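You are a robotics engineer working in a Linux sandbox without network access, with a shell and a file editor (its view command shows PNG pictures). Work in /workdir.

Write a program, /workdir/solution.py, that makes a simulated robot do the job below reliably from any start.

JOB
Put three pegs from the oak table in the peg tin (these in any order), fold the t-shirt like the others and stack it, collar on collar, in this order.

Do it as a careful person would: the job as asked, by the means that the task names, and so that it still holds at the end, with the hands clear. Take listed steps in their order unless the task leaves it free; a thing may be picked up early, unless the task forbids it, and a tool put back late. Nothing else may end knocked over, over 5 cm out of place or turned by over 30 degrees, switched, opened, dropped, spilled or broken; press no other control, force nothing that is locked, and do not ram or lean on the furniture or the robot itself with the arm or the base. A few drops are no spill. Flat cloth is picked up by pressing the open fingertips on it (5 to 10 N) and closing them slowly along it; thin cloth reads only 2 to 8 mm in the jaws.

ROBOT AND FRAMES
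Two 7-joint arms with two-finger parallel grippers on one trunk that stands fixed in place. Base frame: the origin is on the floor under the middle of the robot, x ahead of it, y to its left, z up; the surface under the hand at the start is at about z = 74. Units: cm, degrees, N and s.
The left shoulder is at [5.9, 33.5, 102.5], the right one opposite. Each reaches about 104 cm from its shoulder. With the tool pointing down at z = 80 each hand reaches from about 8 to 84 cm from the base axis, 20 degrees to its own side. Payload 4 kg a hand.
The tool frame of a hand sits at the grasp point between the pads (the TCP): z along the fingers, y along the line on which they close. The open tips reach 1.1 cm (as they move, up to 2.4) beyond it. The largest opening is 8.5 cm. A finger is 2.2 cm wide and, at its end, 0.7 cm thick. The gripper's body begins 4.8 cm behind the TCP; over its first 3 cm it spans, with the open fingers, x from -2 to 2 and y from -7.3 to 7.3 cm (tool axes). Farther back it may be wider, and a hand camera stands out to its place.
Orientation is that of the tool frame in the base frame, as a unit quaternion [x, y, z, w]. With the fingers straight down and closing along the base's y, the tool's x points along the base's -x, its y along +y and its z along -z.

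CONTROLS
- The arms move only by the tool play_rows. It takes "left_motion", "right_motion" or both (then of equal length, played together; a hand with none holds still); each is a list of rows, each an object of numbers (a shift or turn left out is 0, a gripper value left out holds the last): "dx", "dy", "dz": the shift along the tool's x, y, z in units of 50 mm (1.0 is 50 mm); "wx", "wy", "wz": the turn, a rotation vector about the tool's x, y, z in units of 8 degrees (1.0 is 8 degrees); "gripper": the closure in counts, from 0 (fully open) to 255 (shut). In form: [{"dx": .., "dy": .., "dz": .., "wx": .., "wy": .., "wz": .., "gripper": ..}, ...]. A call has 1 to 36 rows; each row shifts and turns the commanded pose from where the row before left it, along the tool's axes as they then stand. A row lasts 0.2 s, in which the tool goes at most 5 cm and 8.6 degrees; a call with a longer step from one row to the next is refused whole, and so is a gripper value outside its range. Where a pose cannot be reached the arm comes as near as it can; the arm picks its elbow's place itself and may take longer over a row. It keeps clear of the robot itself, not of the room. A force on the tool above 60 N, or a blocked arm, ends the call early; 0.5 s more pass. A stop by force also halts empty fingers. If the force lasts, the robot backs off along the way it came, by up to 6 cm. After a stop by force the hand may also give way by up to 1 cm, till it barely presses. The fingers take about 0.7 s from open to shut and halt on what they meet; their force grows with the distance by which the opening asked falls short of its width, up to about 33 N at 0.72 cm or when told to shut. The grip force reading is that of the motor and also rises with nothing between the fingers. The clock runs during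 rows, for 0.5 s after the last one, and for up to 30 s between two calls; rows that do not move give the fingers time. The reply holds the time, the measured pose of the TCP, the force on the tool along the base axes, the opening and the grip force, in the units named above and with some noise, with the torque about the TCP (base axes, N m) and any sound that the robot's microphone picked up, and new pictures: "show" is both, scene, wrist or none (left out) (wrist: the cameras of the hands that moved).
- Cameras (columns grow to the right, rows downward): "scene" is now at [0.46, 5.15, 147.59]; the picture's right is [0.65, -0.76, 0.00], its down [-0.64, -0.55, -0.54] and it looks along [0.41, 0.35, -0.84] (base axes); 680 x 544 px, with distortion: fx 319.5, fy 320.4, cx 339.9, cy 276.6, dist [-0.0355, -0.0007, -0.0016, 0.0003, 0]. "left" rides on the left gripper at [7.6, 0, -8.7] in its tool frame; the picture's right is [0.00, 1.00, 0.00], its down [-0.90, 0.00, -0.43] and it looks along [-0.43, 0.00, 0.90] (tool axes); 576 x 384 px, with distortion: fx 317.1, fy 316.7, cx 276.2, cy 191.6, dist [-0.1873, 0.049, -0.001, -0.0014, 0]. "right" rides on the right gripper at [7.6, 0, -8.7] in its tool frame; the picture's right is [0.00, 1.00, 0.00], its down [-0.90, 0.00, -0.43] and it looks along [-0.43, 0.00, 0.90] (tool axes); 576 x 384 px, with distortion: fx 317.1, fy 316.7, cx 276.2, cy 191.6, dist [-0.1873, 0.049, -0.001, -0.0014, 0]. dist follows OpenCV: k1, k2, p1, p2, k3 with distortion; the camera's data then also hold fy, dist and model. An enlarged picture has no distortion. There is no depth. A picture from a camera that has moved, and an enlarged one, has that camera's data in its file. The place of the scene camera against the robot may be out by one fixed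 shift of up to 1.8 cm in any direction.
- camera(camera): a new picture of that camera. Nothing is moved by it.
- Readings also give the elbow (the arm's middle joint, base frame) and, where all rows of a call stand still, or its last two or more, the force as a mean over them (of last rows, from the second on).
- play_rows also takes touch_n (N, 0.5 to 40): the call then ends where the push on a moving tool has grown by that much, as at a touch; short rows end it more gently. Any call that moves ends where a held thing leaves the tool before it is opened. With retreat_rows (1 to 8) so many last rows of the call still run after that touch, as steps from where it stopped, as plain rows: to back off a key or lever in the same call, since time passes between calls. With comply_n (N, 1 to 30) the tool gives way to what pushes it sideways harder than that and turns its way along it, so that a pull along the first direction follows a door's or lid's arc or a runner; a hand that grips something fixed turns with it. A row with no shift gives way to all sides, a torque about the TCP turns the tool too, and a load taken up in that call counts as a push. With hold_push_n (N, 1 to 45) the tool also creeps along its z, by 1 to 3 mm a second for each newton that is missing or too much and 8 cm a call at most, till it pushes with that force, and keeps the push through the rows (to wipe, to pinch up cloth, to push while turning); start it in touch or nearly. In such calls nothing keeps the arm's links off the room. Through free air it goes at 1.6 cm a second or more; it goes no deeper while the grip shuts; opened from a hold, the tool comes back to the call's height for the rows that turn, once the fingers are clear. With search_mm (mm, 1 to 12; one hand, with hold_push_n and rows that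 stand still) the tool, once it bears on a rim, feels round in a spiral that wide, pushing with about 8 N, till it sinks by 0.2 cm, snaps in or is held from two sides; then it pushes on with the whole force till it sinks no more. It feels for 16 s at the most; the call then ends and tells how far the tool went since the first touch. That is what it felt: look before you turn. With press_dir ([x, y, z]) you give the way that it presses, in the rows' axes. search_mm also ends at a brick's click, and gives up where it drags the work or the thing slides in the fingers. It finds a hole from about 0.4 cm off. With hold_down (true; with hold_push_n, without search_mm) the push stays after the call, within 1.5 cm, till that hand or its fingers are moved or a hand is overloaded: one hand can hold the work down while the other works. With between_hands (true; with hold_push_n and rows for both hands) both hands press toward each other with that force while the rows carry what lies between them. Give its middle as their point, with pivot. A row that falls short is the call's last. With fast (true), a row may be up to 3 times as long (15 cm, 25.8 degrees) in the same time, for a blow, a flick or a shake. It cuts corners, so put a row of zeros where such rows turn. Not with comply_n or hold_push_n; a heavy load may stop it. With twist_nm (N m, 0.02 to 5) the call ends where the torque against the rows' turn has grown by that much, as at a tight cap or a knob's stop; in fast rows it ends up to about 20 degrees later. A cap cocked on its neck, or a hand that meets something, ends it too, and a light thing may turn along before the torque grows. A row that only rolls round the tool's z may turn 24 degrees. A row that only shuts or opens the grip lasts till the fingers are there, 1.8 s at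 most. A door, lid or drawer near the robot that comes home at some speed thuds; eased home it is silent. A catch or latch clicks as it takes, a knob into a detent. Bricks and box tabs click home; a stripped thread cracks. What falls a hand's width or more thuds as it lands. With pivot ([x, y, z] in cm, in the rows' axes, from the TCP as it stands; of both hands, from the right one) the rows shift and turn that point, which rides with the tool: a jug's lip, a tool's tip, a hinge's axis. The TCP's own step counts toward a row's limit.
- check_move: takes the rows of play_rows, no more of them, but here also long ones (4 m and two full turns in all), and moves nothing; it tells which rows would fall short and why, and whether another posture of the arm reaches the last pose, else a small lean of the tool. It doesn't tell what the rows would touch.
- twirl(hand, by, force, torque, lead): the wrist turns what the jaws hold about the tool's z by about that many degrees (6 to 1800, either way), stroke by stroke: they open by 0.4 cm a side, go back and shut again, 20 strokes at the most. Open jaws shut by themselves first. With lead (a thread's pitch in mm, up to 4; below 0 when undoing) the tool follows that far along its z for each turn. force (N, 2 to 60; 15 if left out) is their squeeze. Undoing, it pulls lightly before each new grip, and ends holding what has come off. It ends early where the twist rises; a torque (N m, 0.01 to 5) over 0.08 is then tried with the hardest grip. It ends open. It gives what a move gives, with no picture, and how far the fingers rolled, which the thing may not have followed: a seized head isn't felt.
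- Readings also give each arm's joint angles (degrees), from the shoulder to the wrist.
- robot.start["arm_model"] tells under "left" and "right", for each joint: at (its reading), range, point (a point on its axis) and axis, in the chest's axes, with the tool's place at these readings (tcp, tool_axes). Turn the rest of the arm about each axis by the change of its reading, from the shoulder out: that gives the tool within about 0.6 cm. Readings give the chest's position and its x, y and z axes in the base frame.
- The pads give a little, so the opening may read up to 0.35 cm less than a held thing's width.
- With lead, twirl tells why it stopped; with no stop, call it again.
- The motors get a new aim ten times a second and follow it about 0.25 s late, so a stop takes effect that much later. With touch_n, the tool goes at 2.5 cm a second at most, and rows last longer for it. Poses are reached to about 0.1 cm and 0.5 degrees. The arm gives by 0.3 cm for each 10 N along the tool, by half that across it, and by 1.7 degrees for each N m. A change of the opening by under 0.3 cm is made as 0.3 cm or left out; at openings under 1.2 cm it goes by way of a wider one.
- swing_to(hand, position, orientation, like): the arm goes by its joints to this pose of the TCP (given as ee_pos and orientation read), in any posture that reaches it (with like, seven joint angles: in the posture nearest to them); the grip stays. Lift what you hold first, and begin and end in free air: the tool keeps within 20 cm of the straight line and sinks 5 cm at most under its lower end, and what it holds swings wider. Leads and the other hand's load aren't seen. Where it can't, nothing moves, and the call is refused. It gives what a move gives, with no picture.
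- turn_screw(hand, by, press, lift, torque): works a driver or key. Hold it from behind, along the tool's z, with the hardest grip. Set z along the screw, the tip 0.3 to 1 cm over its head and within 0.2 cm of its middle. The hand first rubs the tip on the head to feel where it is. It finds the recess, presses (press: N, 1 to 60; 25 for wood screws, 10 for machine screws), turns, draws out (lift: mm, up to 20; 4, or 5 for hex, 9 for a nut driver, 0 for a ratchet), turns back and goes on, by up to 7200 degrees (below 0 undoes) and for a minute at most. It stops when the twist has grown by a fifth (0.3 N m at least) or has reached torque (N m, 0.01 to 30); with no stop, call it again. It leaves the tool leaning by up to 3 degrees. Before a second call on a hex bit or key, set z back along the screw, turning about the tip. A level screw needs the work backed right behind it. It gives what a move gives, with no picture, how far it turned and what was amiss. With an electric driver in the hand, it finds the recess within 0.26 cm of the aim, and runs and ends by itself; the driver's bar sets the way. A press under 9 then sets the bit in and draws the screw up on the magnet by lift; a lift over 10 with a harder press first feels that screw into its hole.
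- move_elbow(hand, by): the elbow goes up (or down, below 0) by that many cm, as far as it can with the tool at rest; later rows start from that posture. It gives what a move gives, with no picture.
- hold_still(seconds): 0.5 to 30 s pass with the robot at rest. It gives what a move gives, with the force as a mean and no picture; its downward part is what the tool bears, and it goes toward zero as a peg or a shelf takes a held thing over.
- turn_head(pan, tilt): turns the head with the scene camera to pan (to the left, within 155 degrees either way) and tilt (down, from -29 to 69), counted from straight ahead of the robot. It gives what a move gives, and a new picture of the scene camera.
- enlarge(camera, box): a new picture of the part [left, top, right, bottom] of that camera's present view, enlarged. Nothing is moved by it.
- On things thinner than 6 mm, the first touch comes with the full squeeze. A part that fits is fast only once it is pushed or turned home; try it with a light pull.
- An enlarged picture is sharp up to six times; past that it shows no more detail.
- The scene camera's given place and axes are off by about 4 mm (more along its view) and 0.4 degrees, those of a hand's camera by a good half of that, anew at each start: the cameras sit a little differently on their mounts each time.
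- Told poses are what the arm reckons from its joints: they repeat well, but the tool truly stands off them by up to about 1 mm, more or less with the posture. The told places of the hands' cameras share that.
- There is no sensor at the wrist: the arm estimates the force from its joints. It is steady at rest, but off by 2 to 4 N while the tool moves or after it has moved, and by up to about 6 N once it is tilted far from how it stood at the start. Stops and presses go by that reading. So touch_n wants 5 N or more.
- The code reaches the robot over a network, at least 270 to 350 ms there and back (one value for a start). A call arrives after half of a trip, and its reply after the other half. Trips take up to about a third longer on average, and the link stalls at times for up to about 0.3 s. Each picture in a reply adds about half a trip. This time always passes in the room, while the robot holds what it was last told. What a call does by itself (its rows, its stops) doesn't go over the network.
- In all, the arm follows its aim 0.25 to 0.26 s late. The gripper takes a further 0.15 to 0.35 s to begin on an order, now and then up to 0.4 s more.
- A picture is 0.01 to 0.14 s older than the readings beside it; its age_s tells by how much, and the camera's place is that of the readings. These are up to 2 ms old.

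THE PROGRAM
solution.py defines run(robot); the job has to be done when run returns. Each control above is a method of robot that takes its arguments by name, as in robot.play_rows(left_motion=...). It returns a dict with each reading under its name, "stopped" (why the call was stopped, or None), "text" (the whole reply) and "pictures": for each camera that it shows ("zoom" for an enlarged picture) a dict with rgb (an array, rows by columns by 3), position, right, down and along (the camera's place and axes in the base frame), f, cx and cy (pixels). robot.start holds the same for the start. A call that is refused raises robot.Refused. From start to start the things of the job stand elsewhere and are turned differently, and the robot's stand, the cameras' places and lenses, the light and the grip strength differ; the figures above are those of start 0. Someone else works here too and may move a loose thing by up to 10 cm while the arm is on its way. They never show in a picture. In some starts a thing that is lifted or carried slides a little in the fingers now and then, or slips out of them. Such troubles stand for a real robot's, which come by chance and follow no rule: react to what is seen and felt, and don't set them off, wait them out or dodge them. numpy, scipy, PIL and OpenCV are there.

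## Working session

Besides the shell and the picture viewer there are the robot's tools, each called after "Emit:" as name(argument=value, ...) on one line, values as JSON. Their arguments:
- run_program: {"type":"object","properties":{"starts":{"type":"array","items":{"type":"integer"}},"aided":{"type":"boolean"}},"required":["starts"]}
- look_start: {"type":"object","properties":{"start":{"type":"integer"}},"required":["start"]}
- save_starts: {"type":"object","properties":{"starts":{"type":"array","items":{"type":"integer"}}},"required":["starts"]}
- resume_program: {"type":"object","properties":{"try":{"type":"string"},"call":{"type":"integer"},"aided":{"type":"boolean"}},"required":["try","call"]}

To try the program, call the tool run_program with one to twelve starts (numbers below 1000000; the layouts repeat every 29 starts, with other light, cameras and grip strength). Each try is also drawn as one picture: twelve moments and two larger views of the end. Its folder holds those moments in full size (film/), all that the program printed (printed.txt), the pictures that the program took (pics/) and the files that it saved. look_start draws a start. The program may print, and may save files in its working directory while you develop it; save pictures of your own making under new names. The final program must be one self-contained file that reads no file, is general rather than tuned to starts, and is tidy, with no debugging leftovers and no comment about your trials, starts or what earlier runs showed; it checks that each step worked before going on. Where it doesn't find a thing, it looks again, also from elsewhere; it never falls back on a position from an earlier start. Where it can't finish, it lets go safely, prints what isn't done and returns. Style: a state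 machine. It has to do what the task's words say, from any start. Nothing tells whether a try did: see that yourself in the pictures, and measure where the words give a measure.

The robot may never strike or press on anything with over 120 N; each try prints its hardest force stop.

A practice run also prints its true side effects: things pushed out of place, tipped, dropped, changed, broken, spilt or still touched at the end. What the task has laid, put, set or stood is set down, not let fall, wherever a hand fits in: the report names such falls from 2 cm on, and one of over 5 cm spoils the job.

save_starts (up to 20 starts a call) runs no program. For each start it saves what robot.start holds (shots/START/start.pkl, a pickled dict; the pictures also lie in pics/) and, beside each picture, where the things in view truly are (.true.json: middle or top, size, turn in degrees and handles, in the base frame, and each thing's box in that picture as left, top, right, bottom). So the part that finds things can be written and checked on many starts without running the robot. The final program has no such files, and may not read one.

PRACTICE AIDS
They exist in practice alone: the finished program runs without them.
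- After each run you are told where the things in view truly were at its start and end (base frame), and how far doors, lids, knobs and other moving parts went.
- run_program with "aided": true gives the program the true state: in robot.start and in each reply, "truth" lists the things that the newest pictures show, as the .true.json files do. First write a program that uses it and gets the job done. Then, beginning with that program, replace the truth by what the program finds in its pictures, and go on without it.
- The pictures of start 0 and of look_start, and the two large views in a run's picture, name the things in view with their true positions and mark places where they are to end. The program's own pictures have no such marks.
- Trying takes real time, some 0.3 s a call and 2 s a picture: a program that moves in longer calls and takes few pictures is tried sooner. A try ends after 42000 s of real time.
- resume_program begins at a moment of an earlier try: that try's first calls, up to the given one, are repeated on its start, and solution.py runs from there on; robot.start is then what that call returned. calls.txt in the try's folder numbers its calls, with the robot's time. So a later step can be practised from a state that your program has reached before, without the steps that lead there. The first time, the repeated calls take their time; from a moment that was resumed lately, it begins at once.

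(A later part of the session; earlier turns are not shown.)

```bash
cd /workdir; cat src/plan.py src/shirt.py
```

```text
# ---------------------------------------------------------------- choosing hands, postures and places

OUT_OF_REACH = 4.0  # a pair of postures that costs more than this cannot be taken
PEG_LEANS = np.arange(-15.0, 50, 5)
FOLD_WIDTH, FOLD_TAPER, FOLD_LENGTH = 21.0, 1.0, 25.2  # between the side folds; less at each shoulder; collar to half fold
STACK_SPAN = 12.0

# Pinching postures by hand, and the line between them: its middle, its bearing toward the first hand, its length.
Grip = namedtuple("Grip", "postures middle angle span")
# The line's middle, bearing and height at each stop of its way; `back` is the bearing in which the cloth trails.
Lay = namedtuple("Lay", "cost grip stops back")
# How far each place is from what the cloth must keep off, and from what the hands must.
Room = namedtuple("Room", "cloth hands")


def peg_postures(hand, place, slant, steepest):
    """For each of PEG_LEANS, the easiest posture with the jaws across a peg at this place, give or take `slant`."""
    slants, flips = grid(np.linspace(-1, 1, 7), np.array([0.0, 180.0]))
    tip, out = above(place.centre, 0.3)[..., None, :], outward(hand, place.centre)[..., None, None]
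    yaws = out + wrap(np.asarray(place.angle)[..., None, None] + flips + slants * slant - out)
    pointings = aim(yaws, PEG_LEANS[:, None])
    costs = sum(effort(hand, tip[..., None, :] + rise * UP, pointings, yaws) for rise in (0, 7)) / 2
    return cheapest(tip, pointings, yaws, costs + 0.7 * slants ** 2 + over(abs(PEG_LEANS[:, None]), 0, steepest))


def peg_carries(start, end, steepest):
    """By hand, the postures that pick a peg up and that put it down. The same lean at both keeps it level."""
    return {hand: (peg_postures(hand, start, 40, 50), peg_postures(hand, end, 0, steepest)) for hand in HANDS}


def carry_cost(carries):
    return np.min([pick.cost + put.cost for pick, put in carries.values()], axis=(0, -1))


def best_carry(carries):
    hand = min(carries, key=lambda name: carry_cost({name: carries[name]}))
    lean = np.argmin(sum(posture.cost for posture in carries[hand]))
    return hand, *(Posture(posture.tip[0], posture.pointing[lean], posture.yaw[lean]) for posture in carries[hand])


def take(order, first, second, skew):
    """The grip of these hands on two places, or of one hand on the first place with the second toward the cloth."""
    if len(order) == 1:
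        angle = bearing(first - second) + 90
        return Grip({order[0]: pinch_posture(order[0], above(first, 0), angle, skew)}, first, angle, 0.0)
    tips, angle = dict(zip(order, (above(first, 0), above(second, 0)))), bearing(first - second)
    postures = {hand: pinch_posture(hand, tips[hand], angle, skew, partner(tips, hand)) for hand in order}
    return Grip(postures, (first + second) / 2, angle, length(first - second))


def grips(first, second, skew, orders=(HANDS, HANDS[::-1])):
    """The grips on two places that are in reach."""
    options = [take(order, first, second, skew) for order in orders]
    return [grip for grip in options if total(grip.postures) < OUT_OF_REACH]


def grip_cost(first, second, skew):
    return np.minimum(*(total(take(order, first, second, skew).postures) for order in (HANDS, HANDS[::-1])))


def station(grip, middle, angle, height, wish=None):
    """The hands' postures with their line at a place, bearing and height."""
    tips = {hand: above(middle + way * grip.span / 2 * heading(angle), height) for hand, way in zip(grip.postures, (1, -1))}
    return {hand: hold_posture(hand, tip, grip.postures[hand].yaw + angle - grip.angle, partner(tips, hand), wish)
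            for hand, tip in tips.items()}


def trailing(back):
    """Fingers that point back at the cloth they draw, so that the pinched edge falls forward when let go."""
    return aim(back, 26)


def best_lay(grip, stops, back, cost):
    """The easiest of several ways, given side by side in the arrays."""
    stops = [(middle + np.zeros((len(cost), 2)), angle + np.zeros(len(cost)), height) for middle, angle, height in stops]
    back = back + np.zeros(len(cost))
    for stop in stops[:-2]:
        cost = cost + 0.6 * total(station(grip, *stop))
    cost = cost + total(grip.postures) + total(station(grip, *stops[-1], trailing(back)))
    best = cost.argmin()
    return Lay(cost[best], grip, [(middle[best], angle[best], height) for middle, angle, height in stops], back[best])


def cramped(room, cloth, hands):
    """The cost of cloth and of low hands at these places."""
    return 5 * over(-sample(room.cloth, cloth), -4, 3).mean(axis=-1) + over(-sample(room.hands, hands), -6.5, -3.5).max(axis=-1)


def spread(grip, room, footprint, sides, ahead):
    """Plan to hang the cloth from a grip and to draw it out on the table.

    `footprint` is half the cloth's outline, back from the hands and to the side; `sides` are the sides of the hands'
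    line on which it may trail; ahead(first, second, back) is the cost of going on from where the hands end.
    """
    drop = footprint[:, 0].max()
    backs, shares = grid(np.linspace(0, drop + 4, 7), np.linspace(-1, 1, 5))
    cloth = np.stack([backs, shares * np.interp(backs, *footprint.T)], axis=-1)
    low_hands = both_sides([[back, grip.span / 2 + 1.5] for back in (-6, 0, 5)])
    middles = PLAN[::14, ::14][room.cloth[::14, ::14] > 2]
    chosen = []
    for turn, side in zip(*grid(np.arange(-120.0, 121, 15), sides)):
        angle, back = grip.angle + turn, grip.angle + turn + 90 * side
        ends = placed(both_sides([[0, grip.span / 2], [drop + 4, grip.span / 2]]), middles, back)
        fits = cramped(room, placed(cloth, middles, back), placed(low_hands, middles, back)) + 0.2 * (turn / 90) ** 2
        shoulders = np.repeat([SHOULDER[hand][:2] for hand in (list(grip.postures) * 2)[:2][::-side]], 2, axis=0)
        rough = fits + (over(length(ends - shoulders), 60, 98) + over(length(ends - shoulders), 45, 20)).mean(axis=-1)
        chosen += [(*middles[index], angle, back, fits[index]) for index in np.argsort(rough)[:36] if rough[index] < 12]
    if not chosen:
        raise Trouble("there is no room to lay the shirt out")
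    x, y, angle, back, cost = np.array(chosen).T
    middle = np.stack([x, y], axis=-1)
    start, half = middle + (drop + 4) * heading(back), grip.span / 2 * heading(angle)
    stops = [(grip.middle, grip.angle, 9), (0.55 * grip.middle + 0.45 * start, 0.6 * grip.angle + 0.4 * angle, 0.75 * drop),
             (start, angle, drop + 2), ((start + middle) / 2, angle, drop / 2 + 1), (middle + 4 * heading(back), angle, 3.5),
             (middle, angle, 1.0)]
    return best_lay(grip, stops, back, cost + ahead(middle + half, middle - half, back))


def tuck(grip, room, inward, height, least_draw, ahead):
    """Plan to lift a fold line till the side beyond it hangs, and to lay the line out again over that side."""
    draw, aside, turn = grid(least_draw + np.array([0, 3, 6, 10, 14, 18]), np.array([-0.35, 0, 0.35]), np.array([-1, -0.5, 0, 0.5, 1]))
    turn = turn * np.minimum(2 * (draw - least_draw), 20)
    middle = grip.middle - draw[:, None] * heading(inward) + (aside * (draw - least_draw))[:, None] * heading(grip.angle)
    angle, half = grip.angle + turn, grip.span / 2 * heading(grip.angle + turn)
    edge = placed(np.linspace([-grip.span / 2 - 4, 0], [grip.span / 2 + 4, 0], 7), middle, angle)
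    cost = cramped(room, edge, placed(both_sides([[0, grip.span / 2], [-6, grip.span / 2]]), middle, inward + turn)) + 0.03 * draw + 0.015 * abs(turn) + 0.5 * abs(aside)
    stops = [(grip.middle + share * height * heading(inward), grip.angle, rise)
             for share, rise in ((0.3, 0.5 * height), (0.9, height), (0.5, 0.56 * height), (0.12, 3.0))] + [(middle, angle, 1.0)]
    return best_lay(grip, stops, inward + turn, cost + ahead(middle + half, middle - half, inward + turn))


def stack_grip(middle, collar, pile):
    """The grip on a strip's half line; `collar` is the bearing of its collar end."""
    order = HANDS if dot(heading(pile.angle), pile.centre) > 0 else HANDS[::-1]
    return take(order, middle + STACK_SPAN / 2 * heading(collar + 90), middle - STACK_SPAN / 2 * heading(collar + 90), 10)


def stack_cost(middle, collar, pile):
    return total(stack_grip(middle, collar, pile).postures) + over(abs(wrap(collar - pile.angle)), 20, 110)


def stack(grip, pile):
    """Plan to hang the strip by its half line and to draw it over the pile from the collar's end."""
    angle, back = grip.angle + wrap(pile.angle + 90 - grip.angle), heading(pile.angle)
    end, short = pile.centre - (PILE_SIZE[0] / 2 - 1.3) * back, np.arange(0.0, 9)
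    run, hang = (FOLD_LENGTH + 1.5 - short)[:, None], PILE_HEIGHT + FOLD_LENGTH
    stops = [(grip.middle, grip.angle, 14), (grip.middle, grip.angle, hang + 1.5),
             ((grip.middle + end + run * back) / 2, (grip.angle + angle) / 2, hang + 1.5), (end + run * back, angle, hang + 1),
             (end + np.minimum(run, FOLD_LENGTH - 0.5) * back, angle, hang - 2), (end + 13 * back, angle, PILE_HEIGHT + 12.5),
             (end + 2.5 * back, angle, PILE_HEIGHT + 3.5), (end, angle, PILE_HEIGHT + 1.6)]
    return best_lay(grip, stops, pile.angle, 0.4 * short)


# ---- what each way of laying the shirt leaves to do

def after_heap(first, _, back):
    return grip_cost(first, first + 48 * heading(back), 45)


def after_pair(first, second, back):
    apexes = [(first + second) / 2 + share * (first - second) + 31 * heading(back) for share in (-0.2, 0.1)]
    return np.mean([grip_cost(first, apex, 45) for apex in apexes], axis=0)


def after_corners(first, second, back):
    far, half = (first + second) / 2 + 37 * heading(back), 16 * unit(first - second)
    return (grip_cost(far + half, far - half, 30) + grip_cost(second, second + 32 * heading(back), 30)) / 2


def side_line(hem_middle, collar, aside):
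    """The two pinches of a side fold of a flat shirt: at the shoulder and at the hem."""
    points = placed([[44, aside], [1.5, aside]], hem_middle, collar)
    return points[..., 0, :], points[..., 1, :]


def after_hem(pile, first, second, back):
    middle, half, costs = (first + second) / 2, FOLD_WIDTH / 2, []
    for way in (1, -1):
        other = [grip_cost(*side_line(middle, back, way * (draw - half)), 18) + 0.04 * draw for draw in (2, 11)]
        costs.append(grip_cost(*side_line(middle, back, way * half), 18) + np.minimum(*other))
    strips = [stack_cost(middle + 24 * heading(back) + aside * heading(back + 90), back, pile) + 0.04 * abs(aside) for aside in (-8, 0, 8)]
    return np.min(costs, axis=0) + np.min(strips, axis=0)


def after_shoulders(pile, first, second, back):
    hem = 44 * heading(back)
    return after_hem(pile, first + hem, second + hem, back + 180)


def after_first_side(pile, shoulder, hem, back):
    over_there = FOLD_WIDTH * heading(back)
    strips = [after_second_side(pile, shoulder + share * over_there, hem + share * over_there, back + 180) + share / 2 for share in (1, 1.4)]
    return grip_cost(shoulder + over_there, hem + over_there, 18) + np.minimum(*strips)


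def after_second_side(pile, shoulder, hem, back):
    return stack_cost((shoulder + hem) / 2 + FOLD_WIDTH / 2 * heading(back), bearing(shoulder - hem), pile)


# ---------------------------------------------------------------- the shirt

SHIRT_LENGTH, HALF_WIDTH = 49.5, 17.3
# Half of the flat shirt's outline, from the hem's middle toward the collar and out to the side.
HALF_OUTLINE = np.array([[0, 0], [0, 17.3], [29.3, 17.3], [28.5, 21.3], [37.5, 26.5], [43.7, 15.5], [47.6, 6.8], [49.5, 5.5], [47.7, 0]])
Hem = namedtuple("Hem", "middle angle half_width slant")


def both_sides(points):
    return np.concatenate([points, np.asarray(points) * [1, -1]])


def hem_points(hem, reach):
    """Places along the hem and this far up both sides."""
    up = np.linspace(2.5, reach, 8)
    sides = [np.stack([up, way * hem.half_width + up * np.tan(np.radians(hem.slant))], axis=-1) for way in (1, -1)]
    edge = np.stack([np.zeros(12), np.linspace(-0.88, 0.88, 12) * hem.half_width], axis=-1)
    return placed(np.concatenate([edge, *sides]), hem.middle, hem.angle)


class Shirt:
    """The loose shirt's outline, taken at the height at which its edge lies."""

    def __init__(self, scene, mask, height):
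        seen_at = scene.view.behind(above(PLAN, height))
        self.mask, self.shade = sample(mask, seen_at), np.log(sample(scene.light, seen_at) + 0.05)
        self.field, self.ring = depth(self.mask), outline(self.mask)
        self.area, self.centre = self.mask.sum() * CELL ** 2, PLAN[self.mask].mean(axis=0)
        self.stripes = PLAN[sample(scene.stripes, seen_at) & (self.field > 1.5)]

    def face_up(self):
        return len(self.stripes) * CELL ** 2 > 60

    def inside(self, point, margin):
        """The nearest place with this much cloth all round it."""
        places = PLAN[self.field >= min(margin, self.field.max())]
        return places[length(places - point).argmin()]

    def extreme(self, direction):
        return self.ring[dot(self.ring, direction).argmax()]

    def peak(self):
        """The best end to take a heap by: one that sticks far out and lies smooth, as a sleeve or a corner does."""
        out = -sample(depth(opened(self.mask, min(4.5, self.field.max() - 0.5))), self.ring)
        ends = np.flatnonzero(out == ndimage.maximum_filter1d(out, 31, mode="wrap"))
        patches = [self.shade[(self.field > 0.8) & (length(PLAN - self.ring[end]) < 3.5)] for end in ends]
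        return self.ring[ends[np.argmax(out[ends] / [0.02 + (patch.std() if len(patch) > 8 else 1) for patch in patches])]]

    def crossing(self, point, direction):
        """Where a line through a place on the cloth leaves it, behind and ahead."""
        ends = []
        for way in (-1, 1):
            steps = point + way * np.arange(0, 70, 0.1)[:, None] * direction
            ends.append(steps[np.argmax(smooth_sample(self.field, steps) < 0)])
        return np.array(ends)

    def hem(self):
        """The hem, where it lies straight with both corners out; else None."""
        corner, angle = grid(np.arange(0, len(self.ring), 4), np.arange(0.0, 360, 4))
        middles = self.ring[corner] + HALF_WIDTH * heading(angle + 90)
        points = placed(hem_points(Hem(np.zeros(2), 0.0, HALF_WIDTH, 0.0), 18), middles, angle)
        beside = placed(both_sides([[up, HALF_WIDTH + 4] for up in range(-2, 19, 2)]), middles, angle)
        misses = (np.minimum(abs(sample(self.field, points)), 4).mean(axis=-1) + 0.3 * sample(self.mask, beside).sum(axis=-1)
                  + 9 * (sample(self.field, middles + 12 * heading(angle)) < 7))
        best = misses.argmin()
        numbers, miss = fit(self.field, lambda x: hem_points(Hem(x[:2], *x[2:]), 21), np.array([*middles[best], angle[best], HALF_WIDTH, 0]),
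                            lambda x: [0.5 * (x[3] - HALF_WIDTH), 0.05 * x[4]])
        hem = Hem(numbers[:2], *numbers[2:])
        corners = placed(both_sides([[0, hem.half_width]]), hem.middle, hem.angle)
        self.hem_miss = miss, misses[best], sample(self.field, corners).min()
        return hem if miss < 0.6 and misses[best] < 1.3 and 15 < hem.half_width < 19 and sample(self.field, corners).min() > -2.6 else None

    def collar(self, hem):
        """The place of the collar's top, where both shoulders lie flat at a shirt's length from the hem; else None."""
        out = np.linspace(0, 16, 14)
        shape = both_sides(np.stack([np.interp(out, HALF_OUTLINE[:3:-1, 1], HALF_OUTLINE[:3:-1, 0]) - SHIRT_LENGTH, out], axis=-1))
        way = hem.angle + hem.slant
        top = self.crossing(hem.middle + 10 * heading(way), heading(way))[1] + 1.5 * heading(way)
        numbers, miss = min((fit(self.field, lambda x: placed(shape, x[:2], x[2]), np.append(top + aside * heading(way + 90), way),
                                 lambda x: [0.04 * (x[2] - way)]) for aside in (-4, 0, 4)), key=lambda result: result[1])
        self.collar_miss = miss, length(numbers[:2] - hem.middle)
        return Place(numbers[:2], numbers[2]) if miss < 0.8 and 44 < length(numbers[:2] - hem.middle) < 53 else None
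```

```bash
cd /workdir; cat src/view.py src/scene.py; cat dev/trace.py
```

```text
# ---------------------------------------------------------------- pictures

CELL = 0.25  # the side of one cell of the plan view
PLAN = np.stack(np.meshgrid(np.arange(12.0, 120.0, CELL), np.arange(-90.0, 100.0, CELL), indexing="ij"), axis=-1)


def sample(field, xy):
    """The values of a plan-view field at places on the table."""
    index = np.rint((np.asarray(xy)[..., :2] - PLAN[0, 0]) / CELL).astype(int)
    return field[np.clip(index[..., 0], 0, len(PLAN) - 1), np.clip(index[..., 1], 0, PLAN.shape[1] - 1)]


def smooth_sample(field, xy):
    return ndimage.map_coordinates(field, np.moveaxis((xy - PLAN[0, 0]) / CELL, -1, 0), order=1, mode="nearest")


def filled(polygon):
    """The plan-view mask of a polygon."""
    corners = np.rint((np.asarray(polygon)[:, 1::-1] - PLAN[0, 0, ::-1]) / CELL).astype(np.int32)
    return cv2.fillPoly(np.zeros(PLAN.shape[:2], np.uint8), [corners], 1) > 0


def depth(mask):
    """How far inside the mask each cell lies; negative outside."""
    inside, outside = (cv2.distanceTransform(part.astype(np.uint8), cv2.DIST_L2, 5) for part in (mask, ~mask))
    return np.where(mask, inside - 0.5, 0.5 - outside) * CELL


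def opened(mask, radius):
    return depth(depth(mask) > radius) > -radius


def closed(mask, radius):
    return ~opened(~mask, radius)


def pieces(mask, least_area):
    """The connected parts of a mask, the largest first."""
    labels, _ = ndimage.label(mask)
    areas = np.bincount(labels.ravel())[1:] * CELL ** 2
    return [labels == index + 1 for index in np.argsort(-areas) if areas[index] >= least_area]


def outline(mask):
    """The outer edge of a mask as a ring of places."""
    contours, _ = cv2.findContours(mask.astype(np.uint8), cv2.RETR_EXTERNAL, cv2.CHAIN_APPROX_NONE)
    ring = max(contours, key=len)[:, 0, ::-1] * CELL + PLAN[0, 0]
    return ndimage.gaussian_filter1d(ring, 1.5, axis=0, mode="wrap")


def placed(points, origin, angle):
    """Points given in a frame whose first axis has this bearing, as places on the table."""
    points, axis = np.asarray(points, float), heading(angle)[..., None, :]
    return origin[..., None, :] + points[..., :1] * axis + points[..., 1:] * across(axis)


def rectangle(centre, angle, size):
    return placed(np.array([[1, 1], [-1, 1], [-1, -1], [1, -1]]) * np.asarray(size) / 2, centre, angle)


def fit(field, shape, guess, prior=lambda _: ()):
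    """The numbers that put the points of shape(numbers) where the field is zero, and the points' mean miss."""
    def misses(change):
        return np.append(smooth_sample(field, shape(guess + change)), prior(guess + change))

    change = optimize.least_squares(lambda x: misses(x - 100), np.full(len(guess), 100.0), loss="cauchy", f_scale=0.6,
                                    diff_step=1e-3, max_nfev=40).x - 100
    return guess + change, np.minimum(abs(smooth_sample(field, shape(guess + change))), 4).mean()


class View:
    """A picture with the place of its camera."""

    def __init__(self, picture, correction=0.0):
        self.rgb = np.asarray(picture["rgb"])
        self.position = np.asarray(picture["position"], float) + correction
        self.axes = np.array([picture["right"], picture["down"], picture["along"]], float)
        self.focal = np.array([picture["f"], picture.get("fy") or picture["f"]])
        self.centre = np.array([picture["cx"], picture["cy"]])
        self.lens = np.zeros(5) if picture.get("dist") is None else picture["dist"]

    def pixels(self, points):
        local = (np.asarray(points, float) - self.position) @ self.axes.T
        x, y = np.moveaxis(local[..., :2] / np.maximum(local[..., 2:], 1e-3), -1, 0)
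        k1, k2, p1, p2, _ = self.lens
        square = np.minimum(x * x + y * y, 2.5)
        gain = 1 + k1 * square + k2 * square ** 2
        bent = np.stack([x * gain + 2 * p1 * x * y + p2 * (square + 2 * x * x),
                         y * gain + 2 * p2 * x * y + p1 * (square + 2 * y * y)], axis=-1)
        return self.centre + self.focal * bent

    def ray(self, pixel):
        """The way to what a pixel of an enlarged picture shows."""
        return unit(np.append((pixel - self.centre) / self.focal, 1) @ self.axes)

    def behind(self, points):
        """The places on the table that these points hide."""
        return (self.position + (points - self.position) * (self.position[2] - TABLE) / (self.position - points)[..., 2:])[..., :2]

    def plan(self, height):
        """The picture as seen from straight above at a height over the table; black where nothing is seen."""
        pixels = np.clip(self.pixels(above(PLAN, height)), -9, 9000).astype(np.float32)
        return cv2.remap(self.rgb, pixels, None, cv2.INTER_LINEAR).astype(np.float32)


# ---------------------------------------------------------------- the table and the rigid things on it

TABLE_SIZE = np.array([72.0, 100.0])
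PILE_SIZE, PILE_HEIGHT = np.array([23.0, 20.6]), 3.7  # without the collar, which stands out
TIN_SIZE, TIN_HEIGHT = np.array([15.0, 10.0]), 4.5
PEG_WIDTH = 1.6
Place = namedtuple("Place", "centre angle")


def blueness(picture):
    return np.log((picture[..., 2] + 3) / (picture[..., 0] + 3))


def find_table(view):
    """The middle of the rectangle of the table's size that holds the blue tin and has an edge along each side."""
    plan = view.plan(0)
    seen = depth(plan.sum(axis=-1) > 0) > 1.5
    shades = np.log(plan + 3) @ np.array([[0.3, -1.0], [0.3, 0.0], [0.3, 1.0]])
    rows, columns = (TABLE_SIZE / CELL).astype(int)
    blue = depth(seen & (shades[..., 1] > np.median(shades[seen][:, 1]) + 1.15)) > -3
    score = 0.04 * np.minimum(ndimage.uniform_filter(blue * TABLE_SIZE.prod(), (rows, columns), mode="constant") / 400, 1)
    for axis, (run, apart) in enumerate(((columns, rows), (rows, columns))):
        slopes = ndimage.gaussian_filter(shades, np.roll([1.2, 20], axis), order=np.roll([1, 0], axis), axes=(0, 1))
        edges = ndimage.maximum_filter1d(np.minimum(length(slopes), 0.03) * seen, 5, axis)
        lines = ndimage.gaussian_filter1d(ndimage.uniform_filter1d(edges, run, 1 - axis, mode="constant"), 2, axis)
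        score = score + sum(ndimage.shift(lines, np.roll([way * apart // 2, 0], axis), order=0) for way in (-1, 1))
    return PLAN[np.unravel_index(np.argmax(score * (abs(PLAN[..., 0] - 65) < 20)), score.shape)]


def box_outline(view, centre, angle, size, height):
    """Places along the outline of a box as the camera sees it against the table."""
    corners = rectangle(centre, angle, size)
    points = []
    for start, end in zip(corners, np.roll(corners, -1, axis=0)):
        edge = start + (end - start) * np.linspace(0.2, 0.8, 7)[:, None]
        side_shows = dot(across(start - end), view.position[:2] - start) > 0
        points.append(view.behind(above(edge, 0 if side_shows else height)))
    return np.concatenate(points)


def fit_box(view, mask, size, height, guesses):
    """The place of a box that best explains a mask, and the mean miss of its outline."""
    field = depth(mask)
    fits = [fit(field, lambda x: box_outline(view, x[:2], x[2], size, height), np.append(*guess)) for guess in guesses]
    numbers, miss = min(fits, key=lambda result: result[1])
    return Place(numbers[:2], numbers[2]), miss


def turned_guesses(view, mask, height):
    middle = PLAN[mask].mean(axis=0)
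    middle += (view.position[:2] - middle) * height / 2 / (view.position[2] - TABLE)
    return [Place(middle, angle) for angle in range(0, 180, 30)]


def find_pegs(view, bare, clear):
    """The pegs on the bare part of the table, the clearest first. A peg is a bar lighter than the wood on both sides."""
    plan = view.plan(PEG_WIDTH / 2)
    light = np.log(plan[..., :2].mean(axis=-1) + 3)
    shade = ndimage.grey_closing(light, 4)
    blue = blueness(plan)
    bare = bare & (depth(plan.sum(axis=-1) > 0) > 1)
    if not bare.any():
        return []
    wood = bare & (blue < np.median(blue[bare]) + 0.4) & (shade > np.median(shade[bare]) - 0.5)
    ground = ndimage.gaussian_filter(shade * wood, 16) / (ndimage.gaussian_filter(1.0 * wood, 16) + 1e-6)
    glow = np.float32((np.clip(shade - ground, -0.03, 0.4) + 0.6 * np.minimum(shade - ndimage.grey_opening(light, 4), 0.5)) * wood)
    cells = np.stack(np.meshgrid(*[np.arange(-28, 29) * CELL] * 2, indexing="ij"), axis=-1)
    angles, scores = np.arange(0.0, 180, 5), []
    for angle in angles:
        along, aside = dot(cells, heading(angle)), dot(cells, heading(angle + 90))
        bar, flank = abs(aside) < 0.55, (abs(along) < 5) & (abs(abs(aside) - 2) < 0.7)
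        parts = [bar & (abs(along - middle) < 1.6) for middle in (-3.2, 0, 3.2)]
        parts += [flank & (aside < 0), flank & (aside > 0), bar & (abs(abs(along) - 6) < 0.8)]
        means = np.array([cv2.filter2D(glow, -1, np.float32(part / part.sum())) for part in parts])
        scores.append((means[:3].min(axis=0) + means[:3].mean(axis=0)) / 2 - means[3:].max(axis=0))
    best, turn = np.max(scores, axis=0), np.argmax(scores, axis=0)
    peaks = np.argwhere((best == ndimage.maximum_filter(best, 21)) & (best > clear))
    return [Place(PLAN[cell], angles[turn[cell]]) for cell in sorted(map(tuple, peaks), key=lambda cell: -best[cell])]


def fingertip_ray(view, tip, axes):
    """The way in which an enlarged picture shows the ends of a hand's shut fingers against the wood."""
    picture = ndimage.gaussian_filter(view.rgb.astype(float), 1.5, axes=(0, 1))
    pixels = np.stack(np.meshgrid(np.arange(picture.shape[1]), np.arange(picture.shape[0])), axis=-1)
    expected = view.pixels(tip)
    near = length(pixels - expected) < 5 * view.focal[0] / length(tip - view.position)
    light = picture.mean(axis=-1) / np.median(picture[near].mean(axis=-1))
    labels, count = ndimage.label(near & ((light < 0.45) | (light < 0.85) & (blueness(picture) > np.median(blueness(picture[near])) + 0.45)))
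    if count == 0:
        raise Trouble("the fingers are not in the picture")
    finger = pixels[labels == 1 + np.bincount(labels.ravel())[1:].argmax()]
    ways = heading(bearing(expected - view.pixels(tip - axes.apply(UP))) + np.array([-35, 35]))
    corners = view.pixels(tip + axes.apply(with_z(rectangle(np.zeros(2), 0.0, (2.1, 1.3)), 0.0)))
    return view.ray(expected + np.linalg.solve(ways, (finger @ ways.T).max(axis=0) - (corners @ ways.T).max(axis=0)))


class Scene:
    """What one picture shows on the table. Colour tells wood, white cloth, its stripes and the blue tin apart."""

    def __init__(self, view, table):
        self.view, self.plan = view, view.plan(0)
        self.top = filled(rectangle(table, 0.0, TABLE_SIZE))
        light = self.plan.mean(axis=-1)
        blue = blueness(self.plan)
        inner = (depth(self.top) > 3) & (light > 0)
        wood = inner & (blue < np.percentile(blue[inner], 25) + 0.3)
        self.blue = np.where((depth(self.top) > -3.5) & (light > 8), blue - np.median(blue[wood]), 0)
        self.light = light / np.median(light[wood])
        self.tin_mask = self.find_tin_mask()
        white = (self.blue > 0.43) & (self.light > 0.22) & (depth(self.tin_mask) < -0.8)
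        self.white = opened(ndimage.binary_fill_holes(closed(opened(white, 0.2), 0.4)), 0.4)
        self.stripes = self.white & (self.blue > np.median(self.blue[self.white]) + 0.11) if self.white.any() else self.white

    def find_tin_mask(self):
        hulls = [filled(cv2.convexHull(outline(piece).astype(np.float32))[:, 0])
                 for piece in pieces(closed((self.blue > 1.15) & (self.light < 0.9), 0.4), 15)]
        fits = [hull for hull in hulls if 130 < hull.sum() * CELL ** 2 < 330]
        return max(fits, key=lambda hull: self.blue[hull].mean(), default=np.zeros_like(self.top))

    def tin(self):
        if not self.tin_mask.any():
            return None
        place, miss = fit_box(self.view, self.tin_mask, TIN_SIZE, TIN_HEIGHT, turned_guesses(self.view, self.tin_mask, TIN_HEIGHT))
        return place if miss < 0.8 else None

    def pile(self, last=None):
        """The pile's place; its angle is the way to the collar, the end without stripes."""
        found = []
        for piece in pieces(self.white, 400):
            guesses = turned_guesses(self.view, piece, PILE_HEIGHT) + [last] * (last is not None)
            place, miss = fit_box(self.view, piece, PILE_SIZE, PILE_HEIGHT, guesses)
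            marks = PLAN[self.stripes & self.covered(place, PILE_SIZE, PILE_HEIGHT) & (depth(piece) > 1)]
            if miss < 0.8 and len(marks) * CELL ** 2 > 8:
                to_collar = self.view.behind(above(place.centre, PILE_HEIGHT)) - np.median(marks, axis=0)
                angle = place.angle + 90 * np.rint(wrap(bearing(to_collar) - place.angle) / 90)
                found.append(fit_box(self.view, piece, PILE_SIZE, PILE_HEIGHT, [Place(place.centre, wrap(angle))]))
        return min(found, key=lambda result: result[1])[0] if found else None

    def covered(self, place, size, height):
        corners = rectangle(*place, size)
        points = np.concatenate([corners, self.view.behind(above(corners, height))])
        return filled(cv2.convexHull(points.astype(np.float32))[:, 0])

    def bare(self):
        """The part of the table that is neither cloth nor tin."""
        taken = np.any([self.tin_mask, *pieces(self.white, 60)], axis=0)
        return (depth(self.top) > 0.7) & (depth(taken) < -1.0)


# ---- development only: log every call
import time as _time, pickle as _pickle
_LOG=open('log.txt','w');_T0=_time.time();_N=[0]
def log(*a): print(*a,file=_LOG,flush=True)
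_plain=Arms.call
def _traced(self,control,**k):
    r=_plain(self,control,**k);_N[0]+=1
    if any(p for p in r.get('pictures',{}).values()):
        _pickle.dump(dict(self.now,pictures=r['pictures'],job={a:(tuple(b) if isinstance(b,Place) else b) for a,b in vars(self).items() if a in('table','tin','pile','correction')}),open(f'st{_N[0]:03d}.pkl','wb'))
    n=len(k.get('left_motion',k.get('right_motion',[])))
    if 'left_ee_pos' in r and control not in('enlarge','camera'):
        log(f"#{_N[0]} {control}{n or ''} {[a for a in k if not a.endswith('motion')] if n else ''} t={r['t']} real={_time.time()-_T0:.0f}",*[f"{h[0]}:{self.tip(h).round(1).tolist()} ln{np.degrees(np.arccos(min(1,-self.axes(h).apply(UP)[2]))):.0f} j3={r[h+'_joint angles'][2]:.0f} F{r[h+'_contact_force']} o{r[h+'_opening']}" for h in HANDS if not n or h+'_motion' in k],(r['stopped'] or '')[:70])
        ex=[l for l in r['text'].split('\n') if l and not l.startswith(('t:','left_','right_','chest','head','left joints','right joints','stopped in'))]
        if ex: log('    ',ex)
    else:
        log(f"#{_N[0]} {control}")
        for t in r.get('truth',[]) if control=='enlarge' and self.pegs_in==3 else []:
            if 'own_corners' in t: log('   TRUE',t['own_corners'],t['neck'],t.get('lies_open'),t.get('top_z'))
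    return r
Arms.call=_traced
def _fmt(x):
    if isinstance(x,(np.ndarray,float,np.floating)): return np.round(np.asarray(x,float),1).tolist()
    if isinstance(x,Grip): return ('/'.join(h[0] for h in x.postures),_fmt(x.middle),_fmt(x.angle),_fmt(x.span),_fmt(total(x.postures)))
    if isinstance(x,Lay): return ('cost',_fmt(x.cost),'end',_fmt(x.stops[-1]),'back',_fmt(x.back))
    if isinstance(x,(tuple,list)): return [_fmt(a) for a in x]
    return getattr(x,'__name__',x if isinstance(x,(int,str,bool,type(None))) else '.')
def _watch(cls,name,before):
    f=getattr(cls,name)
    def g(self,*a,**k):
        if before: log(f'== {name}',*[_fmt(x) for x in a if isinstance(x,(Grip,Lay))])
        t=_time.process_time()
        try: r=f(self,*a,**k)
        except Trouble as e: log(f'!! {name}: {e}');raise
        if not before: log(f'   {name} ->',_fmt(r),_fmt([vars(self).get(n) for n in ('hem_miss','collar_miss')]) if cls is Shirt else '')
        if name=='calibrate': log('   correction',_fmt(self.correction),'table',_fmt(self.table))
        if name=='check_stack' or name=='unfold': log('   tin',_fmt(self.tin),'pile',_fmt(self.pile))
        return r
    g.__name__=name;setattr(cls,name,g)
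for _n in 'survey calibrate move_peg search_pegs unfold pinch lay lay_by_end lay_by_pair lay_by_hem fold_second_side fold_onto_pile check_stack recover'.split():
    if hasattr(Job,_n): _watch(Job,_n,True)
for _n in 'hem collar face_up'.split(): _watch(Shirt,_n,False)
_watch(Job,'visible_pegs',False)
MOST_PINCHES=9
_let_go=Job.let_go
def _split(self,hands,stations=()):
    if len(stations)==8:
        self.move(stations[:4]);self.zoom(np.array([self.tip(h)+[0,0,z] for h in HANDS for z in(0,-28)]),70);stations=stations[4:]
    _let_go(self,hands,stations)
Job.let_go=_split
```

```bash
cd /workdir; cat dev/cloth.py dev/kin.py dev/rec2.py; ls runs; ls runs/009_start7 runs/009_start7/pics | head -60
```

```text
"""Offline two-layer t-shirt model (XPBD) and a z-buffer."""
import numpy as np,cv2
from scipy.spatial import Delaunay
from jit import Kernel
@Kernel
def broad(X:'V',n:'i',T:'I',nt:'i',head:'I',nxt:'I',C:'I',S:'F',cap:'i',rad:'f',Wt:'F',U:'V',th:'f',O:'V'):
    for i in range(32768): head[i]=-1
    for i in range(n):
        p=X[i]*0.5
        k=(floor(p.x)&31)+(floor(p.y)&31)*32+(floor(p.z)&31)*1024
        nxt[i]=head[k];head[k]=i
    m=0
    for t in range(nt):
        ia=T[t*3];ib=T[t*3+1];ic=T[t*3+2];a=X[ia];b=X[ib];c=X[ic]
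        lo=(min(a,min(b,c))-rad)*0.5;hi=(max(a,max(b,c))+rad)*0.5
        e1=b-a;e2=c-a;nn=cross(e1,e2);A=sqrt(dot(nn,nn))+0.000001;nn=nn/A
        gv=cross(e2,nn)/A;gw=cross(nn,e1)/A;tol=-0.6*rad;fx=Wt[ia]+Wt[ib]+Wt[ic]
        x0=floor(lo.x);x1=min(floor(hi.x),x0+6)+1;y0=floor(lo.y);y1=min(floor(hi.y),y0+6)+1;z0=floor(lo.z);z1=min(floor(hi.z),z0+6)+1
        for z in range(z0,z1):
            for y in range(y0,y1):
                for x in range(x0,x1):
                    i=head[(x&31)+(y&31)*32+(z&31)*1024]
                    while i>=0:
                        d=X[i]-a;h=dot(d,nn)
                        if abs(h)<rad:
                            v=dot(d,gv);w=dot(d,gw)
                            if min(min(v,w),1.0-v-w)>tol and i!=ia and i!=ib and i!=ic and m<cap:
                                if Wt[i]>0.0 or fx>2.5:
                                    q=U[i]-(U[ia]+U[ib]+U[ic])*0.33333
                                    if dot(q,q)>3.0 or abs(q.z)>0.1:
                                        C[m*2]=i;C[m*2+1]=t
                                        d=O[i]-O[ia];g=dot(d,cross(O[ib]-O[ia],O[ic]-O[ia]))
                                        if abs(h)>0.4*th: g=h
                                        S[m]=1.0
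                                        if g<0.0: S[m]=-1.0
                                        m+=1
                        i=nxt[i]
    return m
@Kernel
def substeps(X:'V',P:'V',Vv:'V',Wt:'F',D:'V',n:'i',E:'I',L:'F',ne:'i',B:'I',K:'V',KA:'F',nb:'i',T:'I',nt:'i',G:'V',C:'I',S:'F',nc:'i',BX:'V',nbx:'i',ns:'i',h:'f',th:'f',mu:'f',mus:'f',drag:'f',visc:'f',N:'V',nd:'f',hit:'I',cs:'f',cz:'f'):
    gr=vec(0.0,0.0,-981.0)*h
    for s in range(ns):
        for i in range(n):
            x=X[i];P[i]=x
            if Wt[i]>0.0:
                v=Vv[i]*(1.0-drag*h)+gr;q=dot(v,N[i]);v=v-N[i]*q*min(0.5,h*nd*(abs(q)+20.0));X[i]=x+v*h
            else: X[i]=x+D[i]
        for e in range(nb):
            i0=B[e*4];i1=B[e*4+1];i2=B[e*4+2];i3=B[e*4+3];k=K[e]
            c=(X[i0]*k.x+X[i1]*k.y+X[i2]*k.z+X[i3]*k.w)*KA[e]
            X[i0]-=c*k.x*Wt[i0];X[i1]-=c*k.y*Wt[i1];X[i2]-=c*k.z*Wt[i2];X[i3]-=c*k.w*Wt[i3]
        for e in range(ne):
            i0=E[e*2];i1=E[e*2+1];w0=Wt[i0];w1=Wt[i1];a=X[i0];b=X[i1];d=b-a
            q=1.0-L[e]/sqrt(dot(d,d)+0.000001)
            q=max(q,q*cs)
            c=(d*q+(d-P[i1]+P[i0])*visc)/(w0+w1+0.0001)
            X[i0]=a+c*w0;X[i1]=b-c*w1
        if s&1==0:
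            for t in range(nt):
                a=X[T[t*3]];e1=X[T[t*3+1]]-a;e2=X[T[t*3+2]]-a;nn=cross(e1,e2);A=1.0/(sqrt(dot(nn,nn))+0.000001);nn=nn*A
                G[t*3]=nn;G[t*3+1]=cross(e2,nn)*A;G[t*3+2]=cross(nn,e1)*A
        for j in range(nc):
            i=C[j*2];t=C[j*2+1]*3;ia=T[t];d=X[i]-X[ia];nn=G[t]*S[j];pen=th-dot(d,nn)
            if pen>0.0:
                bv=dot(d,G[t+1]);bw=dot(d,G[t+2]);bu=1.0-bv-bw
                if min(min(bv,bw),bu)>-0.06:
                    ib=T[t+1];ic=T[t+2];pen=min(pen,max(cz,0.012-0.0016*X[i].z))
                    r=X[i]-P[i]-(X[ia]-P[ia])*bu-(X[ib]-P[ib])*bv-(X[ic]-P[ic])*bw
                    r=r-nn*dot(r,nn);fr=mus*max(0.05,min(1.0,2.0-0.2*X[i].z))
                    c=(nn*pen-r*min(1.0,fr*pen/sqrt(dot(r,r)+0.000000000001)))/(Wt[i]+Wt[ia]*bu*bu+Wt[ib]*bv*bv+Wt[ic]*bw*bw+0.05)
                    X[i]+=c*Wt[i];X[ia]-=c*bu*Wt[ia];X[ib]-=c*bv*Wt[ib];X[ic]-=c*bw*Wt[ic]
        for i in range(n):
            x=X[i]
            if Wt[i]>0.0:
                for j in range(nbx):
                    d=x-BX[j*3];sz=BX[j*3+1];pz=sz.z-abs(d.z)
                    if pz>0.0:
                        ax=BX[j*3+2];lx=dot(d,ax);ay=vec(-ax.y,ax.x,0.0);ly=dot(d,ay);px=sz.x-abs(lx);py=sz.y-abs(ly)
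                        if px>0.0 and py>0.0:
                            hit[j]+=1;nn=vec(0.0,0.0,1.0);pen=pz
                            if j==0:
                                if px<pen: pen=px;nn=ax*(lx/abs(lx))
                                if py<pen: pen=py;nn=ay*(ly/abs(ly))
                                if d.z<0.0 and pen==pz: nn=-nn
                            else:
                                pen=sz.z-d.z
                                if px<pen: pen=px;nn=ax*(lx/abs(lx))
                                if py<pen: pen=py;nn=ay*(ly/abs(ly))
                            pen=min(pen,0.1);r=x-P[i];r=r-nn*dot(r,nn)
                            x=x+nn*pen-r*min(1.0,mu*pen/sqrt(dot(r,r)+0.000000000001))
                X[i]=x
            v=(x-P[i])/h;Vv[i]=v*min(1.0,250.0/sqrt(dot(v,v)+0.000001))
    return 0
@Kernel
def raster(Q:'V',A:'V',T:'I',nt:'i',Z:'F',O:'V',ID:'I',W:'i',H:'i',base:'i'):
    for t in range(nt):
        a=Q[T[t*3]];b=Q[T[t*3+1]];c=Q[T[t*3+2]];lo=min(a,min(b,c));hi=max(a,max(b,c))
        if lo.z<=0.0: continue
        e1=b-a;e2=c-a;ar=e1.x*e2.y-e1.y*e2.x
        if abs(ar)<0.000001: continue
        for y in range(max(0,floor(lo.y)),min(H,floor(hi.y)+2)):
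            for x in range(max(0,floor(lo.x)),min(W,floor(hi.x)+2)):
                dx=float(x)-a.x;dy=float(y)-a.y;v=(dx*e2.y-dy*e2.x)/ar;w=(e1.x*dy-e1.y*dx)/ar;u=1.0-v-w
                if min(u,min(v,w))>=-0.0001:
                    z=a.z*u+b.z*v+c.z*w;k=y*W+x
                    if z>Z[k]:
                        Z[k]=z;O[k]=A[T[t*3]]*u+A[T[t*3+1]]*v+A[T[t*3+2]]*w;ID[k]=base+t
    return 0
# right half of the outline, from the neck's middle to the hem's middle; 1 = the edge from this point on is sewn
HALF=[((0,-2),0),((5.5,0),1),((6.8,-1.9),1),((15.5,-5.8),1),((26.5,-12),0),((21.3,-21),1),((17.3,-20.2),1),((17.4,-49.5),0),((0,-49.5),0)]
PAR=dict(h=1/1600,th=.24,mu=.7,mus=.8,drag=1.5,visc=.05,bend=.003,nd=.05,step=1.4,cs=.2,cz=.003)
def v4(a): return np.ascontiguousarray(np.pad(np.asarray(a,np.float32),((0,0),(0,4-np.shape(a)[1]))))
class Cloth:
    def __init__(s,half=None,**par):
        s.par=p=dict(PAR,**par);st=p['step'];half=half or HALF
        ring=half[:-1]+[((-half[i][0][0],half[i][0][1]),half[i-1][1]) for i in range(len(half)-1,0,-1)]
        s.poly=poly=np.array([r[0] for r in ring],np.float32);pts=[];sew=[];key=[]
        for i,(a,sw) in enumerate(ring):
            a=np.array(a,float);b=poly[(i+1)%len(ring)];n=max(1,round(np.linalg.norm(b-a)/st));key.append(len(pts))
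            for j in range(n): pts.append(a+(b-a)*j/n);sew.append(sw or (j==0 and ring[i-1][1]))
        for r,y in enumerate(np.arange(poly[:,1].min()+st*.866,0,st*.866)):
            for x in (np.arange(-30,31)+.5*(r%2))*st:
                if cv2.pointPolygonTest(poly,(float(x),float(y)),True)>.55*st: pts.append((x,y));sew.append(0)
        pts=np.array(pts,float);sew=np.array(sew,bool);T=Delaunay(pts).simplices
        e1,e2=pts[T[:,1]]-pts[T[:,0]],pts[T[:,2]]-pts[T[:,0]];ar=e1[:,0]*e2[:,1]-e1[:,1]*e2[:,0]
        T=T[(np.abs(ar)>.05)&np.array([cv2.pointPolygonTest(poly,tuple(map(float,c)),False)>0 for c in pts[T].mean(1)])]
        n=len(pts);back=np.arange(n);back[~sew]=n+np.arange((~sew).sum())
        s.uv=np.vstack([pts,pts[~sew]]);s.side=np.r_[np.where(sew,0,1),-np.ones((~sew).sum())];s.n=len(s.uv)
        s.nf=len(T);s.T=np.ascontiguousarray(np.vstack([T,back[T][:,::-1]]),np.int32)
        i3=int(np.argmax(poly[:,0]));ih=len(half)-2
        s.keys=[key[len(ring)-ih],key[ih],key[len(ring)-i3],key[i3],key[0]]
        s.keys[2],s.keys[3]=s.keys[3],s.keys[2]
        ed={}
        for t,tri in enumerate(s.T):
            for j in range(3): ed.setdefault(tuple(sorted((tri[j],tri[(j+1)%3]))),[]).append((tri[(j+2)%3],t<s.nf))
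        rs=np.random.RandomState(0);E=np.array(list(ed),np.int32);s.E=np.ascontiguousarray(E[rs.permutation(len(E))]);s.L=np.linalg.norm(s.uv[s.E[:,0]]-s.uv[s.E[:,1]],axis=1).astype('f')
        B=[];K=[]
        for (a,b),o in ed.items():
            for f in (True,False):
                q=[v for v,ff in o if ff==f]
                if len(q)==2:
                    ids=[a,b]+q;k=np.linalg.svd(np.vstack([s.uv[ids].T,np.ones(4)]))[2][-1];B.append(ids);K.append(k)
        o=rs.permutation(len(B));s.B=np.ascontiguousarray(np.array(B,np.int32)[o]);s.K=np.ascontiguousarray(np.array(K,'f')[o]);s.KA=np.full(len(B),p['bend']/(1+p['bend']),'f')
        s.U=v4(np.c_[s.uv,s.side*.2]);s.X=v4(np.c_[s.uv,.1+p['th']*(s.side+1)/2]);s.P=s.X.copy();s.O=s.X.copy();s.V=s.X*0;s.D=s.X*0;s.N=s.X*0;s.W=np.ones(s.n,'f')
        s.head=np.zeros(32768,np.int32);s.nxt=np.zeros(s.n,np.int32);s.C=np.zeros(120000,np.int32);s.S=np.zeros(60000,'f');s.G=np.zeros((len(s.T)*3,4),'f');s.hit=np.zeros(8,np.int32)
        s.boxes([((0,0,-1.5),(200,200,1.5),0)])
    def boxes(s,L): s.BX=v4([v for c,z,a in L for v in (c,np.add(z,.1),(np.cos(a),np.sin(a),0))])
    def normals(s):
        X=s.X[:,:3];f=np.cross(X[s.T[:,1]]-X[s.T[:,0]],X[s.T[:,2]]-X[s.T[:,0]]);f[s.nf:]*=-1
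        N=np.stack([np.bincount(s.T.ravel(),np.repeat(f[:,k],3),s.n) for k in range(3)],1);return N/(np.linalg.norm(N,axis=1)[:,None]+1e-9)
    def step(s,dt,idx=None,to=None):
        p=s.par;k=8;m=max(1,round(dt/p['h']/k));s.W[:]=1;s.N[:,:3]=s.normals()
        if idx is not None and len(idx): s.W[idx]=0;s.D[idx,:3]=(to-s.X[idx,:3])/(m*k)
        for _ in range(m):
            s.nc=broad(s.X,s.n,s.T,len(s.T),s.head,s.nxt,s.C,s.S,60000,p['th']+.3,s.W,s.U,p['th'],s.O);s.O[:]=s.X
            substeps(s.X,s.P,s.V,s.W,s.D,s.n,s.E,s.L,len(s.E),s.B,s.K,s.KA,len(s.B),s.T,len(s.T),s.G,s.C,s.S,s.nc,s.BX,len(s.BX)//3,k,p['h'],p['th'],p['mu'],p['mus'],p['drag'],p['visc'],s.N,p['nd'],s.hit,p['cs'],p['cz'])
def view(c,mode='top',sc=4,W=300,H=300,org=(0,0,0)):
    X=c.X[:,:3]-org;N=c.normals()
    Q=np.c_[W/2+X[:,0]*sc,H/2-X[:,1]*sc,200+X[:,2]] if mode=='top' else np.c_[W/2+X[:,0]*sc,H-10-X[:,2]*sc,200-X[:,1]]
    sh=.45+.55*np.abs(N@([.3,.3,.9] if mode=='top' else [.3,-.8,.5]))
    Z=np.zeros(W*H,'f');O=np.zeros((W*H,4),'f');ID=np.full(W*H,-1,np.int32);raster(v4(Q),v4(np.c_[c.uv,sh]),c.T,len(c.T),Z,O,ID,W,H,0)
    col=np.where((ID<c.nf)[:,None],np.where(((O[:,1]<-18.5)&(O[:,1]>-44.4)&(abs(O[:,0])<12.5)&((O[:,1]+44.3)%2.44<1.))[:,None],(200,90,70),(255,255,255)),(215,240,240))*O[:,2:3]
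    return np.where((ID>=0)[:,None],col,(60,110,170)).reshape(H,W,3).astype(np.uint8)
"""Cloth with free-floating pinches, for trying recipes."""
import sys;sys.path.insert(0,'/workdir/dev')
import cloth as CL,numpy as np,cv2
V=lambda *a:np.array(a,float)
class Rig:
    def __init__(s,**par):
        s.c=CL.Cloth(**par);s.H=[];s.ims=[];s.wait(.3)
    def wait(s,T):
        for i in range(int(T/.05+.5)): s.go()
    def go(s):
        if s.H: s.c.step(.05,np.concatenate([h['i'] for h in s.H]),np.vstack([h['p']+(h['l0']+(h['l1']-h['l0'])*h['f'])@h['R'].T for h in s.H]))
        else: s.c.step(.05)
    @staticmethod
    def R(a): a=np.radians(a);return np.array([[np.sin(a),np.cos(a),0],[-np.cos(a),np.sin(a),0],[0,0,1]])
    def pinch(s,P,closing,w=4,z=0):
        for p,a in zip(P,closing):
            p=V(*p,z+.3);R=s.R(a);l=(s.c.X[:,:3]-p)@R;i=np.where((abs(l[:,1])<w/2+.1)&(abs(l[:,0])<1.2)&(l[:,2]<4)&(l[:,2]>-1))[0];l0=l[i];l1=l0.copy();l1[:,1]*=.14
            z0=np.minimum(l0[:,2],1.2)*.5
            l1[:,2]=z0+.1+np.maximum(w/2-abs(l0[:,1])-.3,0)*.9;l1[:,1]+=np.clip(l0[:,1],-.6,.6)*z0*.5
            s.H.append(dict(i=i,l0=l0,l1=l1,p=p,R=R,a=a,f=0))
        for f in np.linspace(0,1,14):
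            for h in s.H: h['f']=f
            s.go()
    def move(s,P,v=23,turn=0):
        P=[V(*p) for p in P];p0=[h['p'] for h in s.H];a0=[h['a'] for h in s.H];n=max(3,int(max(np.linalg.norm(a-b) for a,b in zip(P,p0))/v/.05))
        for k in range(1,n+1):
            for h,a,b,t in zip(s.H,p0,P,a0): h['p']=a+(b-a)*k/n;h['a']=t+turn*k/n;h['R']=s.R(h['a'])
            s.go()
    def release(s): s.wait(.3);s.H=[];s.wait(1.2)
    def snap(s,under=False,side=None,org=(0,-25,0)):
        c=s.c;X=c.X.copy()
        if side=='x': c.X[:,0],c.X[:,1]=X[:,1]-org[1],-X[:,0]+org[0];im=CL.view(c,'side',4,260,260)
        elif side: im=CL.view(c,'side',4,260,260,org)
        else:
            if under: c.X[:,2]*=-1
            im=CL.view(c,'top',4,260,260,org)
        c.X[:]=X;s.ims.append(im)
def sheet(rows):
    n=max(map(len,rows));return np.vstack([np.hstack(r+[r[0]*0]*(n-len(r))) for r in rows])
from kin import *
from multiprocessing import Pool
import os
def strip(par):
    r=Rig(**par);fn='/workdir/tmp/strip%s.npy'%('_'.join(map(str,par.values())))
    if os.path.exists(fn): r.c.X[:]=np.load(fn);r.c.O[:]=r.c.X;r.c.V[:]=0;return r
    a=10.3;tp=1.2;S,Hm=-5.2,-48;H=18
    r.pinch([(-a+tp,S),(-a,Hm)],[0,0]);both=lambda x,z:[(x+tp,S+.7,z),(x,Hm-.7,z)]
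    r.move(both(-a+H*.9,H));r.wait(.3);r.move(both(-a+H*.9-4,H-2));r.move(both(-a,2.5));r.move(both(-a-2,.8));r.release()
    e=r.c.X[abs(r.c.uv[:,1]+35)<5,0].min();x=e+2*a-.3;H=15
    r.pinch([(x-tp,S),(x,Hm)],[0,0]);f=lambda t,dz=0,dx=0:[(x-tp-H*.95*t+dx,S+.7,H*t+dz),(x-H*.95*t+dx,Hm-.7,H*t+dz)]
    r.move(f(1));r.wait(.3);r.move(f(.85,0,1));r.move(f(.1,.8));r.move(f(0,.8,-.3));r.release();np.save(fn,r.c.X);return r
def run(o):
    r=strip(o.get('par',{}));r.snap()
    m=abs(r.c.uv[:,1]+25)<4;x0,x1=r.c.X[m,0].min(),r.c.X[m,0].max();y=r.c.X[:,1].max()-25.3;ins=4.5;xm=(x0+x1)/2
    def lay(g,y,dr=0):
        r.move(g(y,28));r.move(g(y+14,28));r.wait(.6);r.snap(side='y');r.move(g(y+10,23));r.move(g(y-12,3));r.move(g(y-14-dr,1.5));r.release();r.snap()
    if o['m']=='one': r.pinch([(xm,y)],[90],w=o.get('w',4.5));lay(lambda y,z:[(xm,y,z)],y)
    else:
        r.pinch([(x0+ins,y),(x1-ins,y)],[90,90],w=4.5);lay(lambda y,z:[(x0+ins-.3,y,z),(x1-ins+.3,y,z)],y)
        X=r.c.X;xm=(X[:,0].min()+X[:,0].max())/2;y=X[:,1].min()+o.get('ins',2);r.pinch([(xm,y)],[90],w=o.get('w',5));r.move([(xm,y+12,14)]);r.move([(xm,y+14,28)]);lay(lambda y,z:[(xm,y,z)],y+14)
    r.snap(under=True);X=r.c.X;print(o,np.ptp(X[:,:3],axis=0).round(1),flush=True);return r.ims
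if __name__=='__main__':
    O=eval(sys.argv[1]);cv2.imwrite('tmp/a.png',sheet(Pool(2).map(run,O,1)))
003_start0
004_start20
005_start0
005_start1
005_start18
005_start2
005_start22
005_start23
005_start24
005_start26
005_start3
005_start5
005_start6
005_start9
006_start13
006_start14
006_start17
006_start19
006_start20
006_start7
007_start16
007_start17
007_start19
007_start20
007_start21
007_start7
008_start16
008_start17
008_start19
008_start20
008_start21
008_start7
009_start13
009_start16
009_start17
009_start19
009_start20
009_start7
runs/009_start7:
calls.txt
film
film.png
log.txt
pics
printed.txt
solution.py
st003.pkl
st004.pkl
st005.pkl
st007.pkl
st008.pkl
st011.pkl
st013.pkl
st021.pkl
st023.pkl
st029.pkl
st032.pkl
st041.pkl
st043.pkl
st049.pkl
st052.pkl
st061.pkl
st063.pkl
st069.pkl
st072.pkl
st081.pkl
st082.pkl
st089.pkl
st097.pkl
st106.pkl
st115.pkl
st124.pkl
st131.pkl
st138.pkl
st145.pkl
st150.pkl
st155.pkl

runs/009_start7/pics:
000_left.json
000_left.png
000_right.json
000_right.png
000_scene.json
000_scene.png
005_scene.json
005_scene.png
006_scene.json
006_scene.png
007_zoom.json
007_zoom.png
010_zoom.json
010_zoom.png
011_zoom.json
011_zoom.png
015_zoom.json
015_zoom.png
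018_left.json
```

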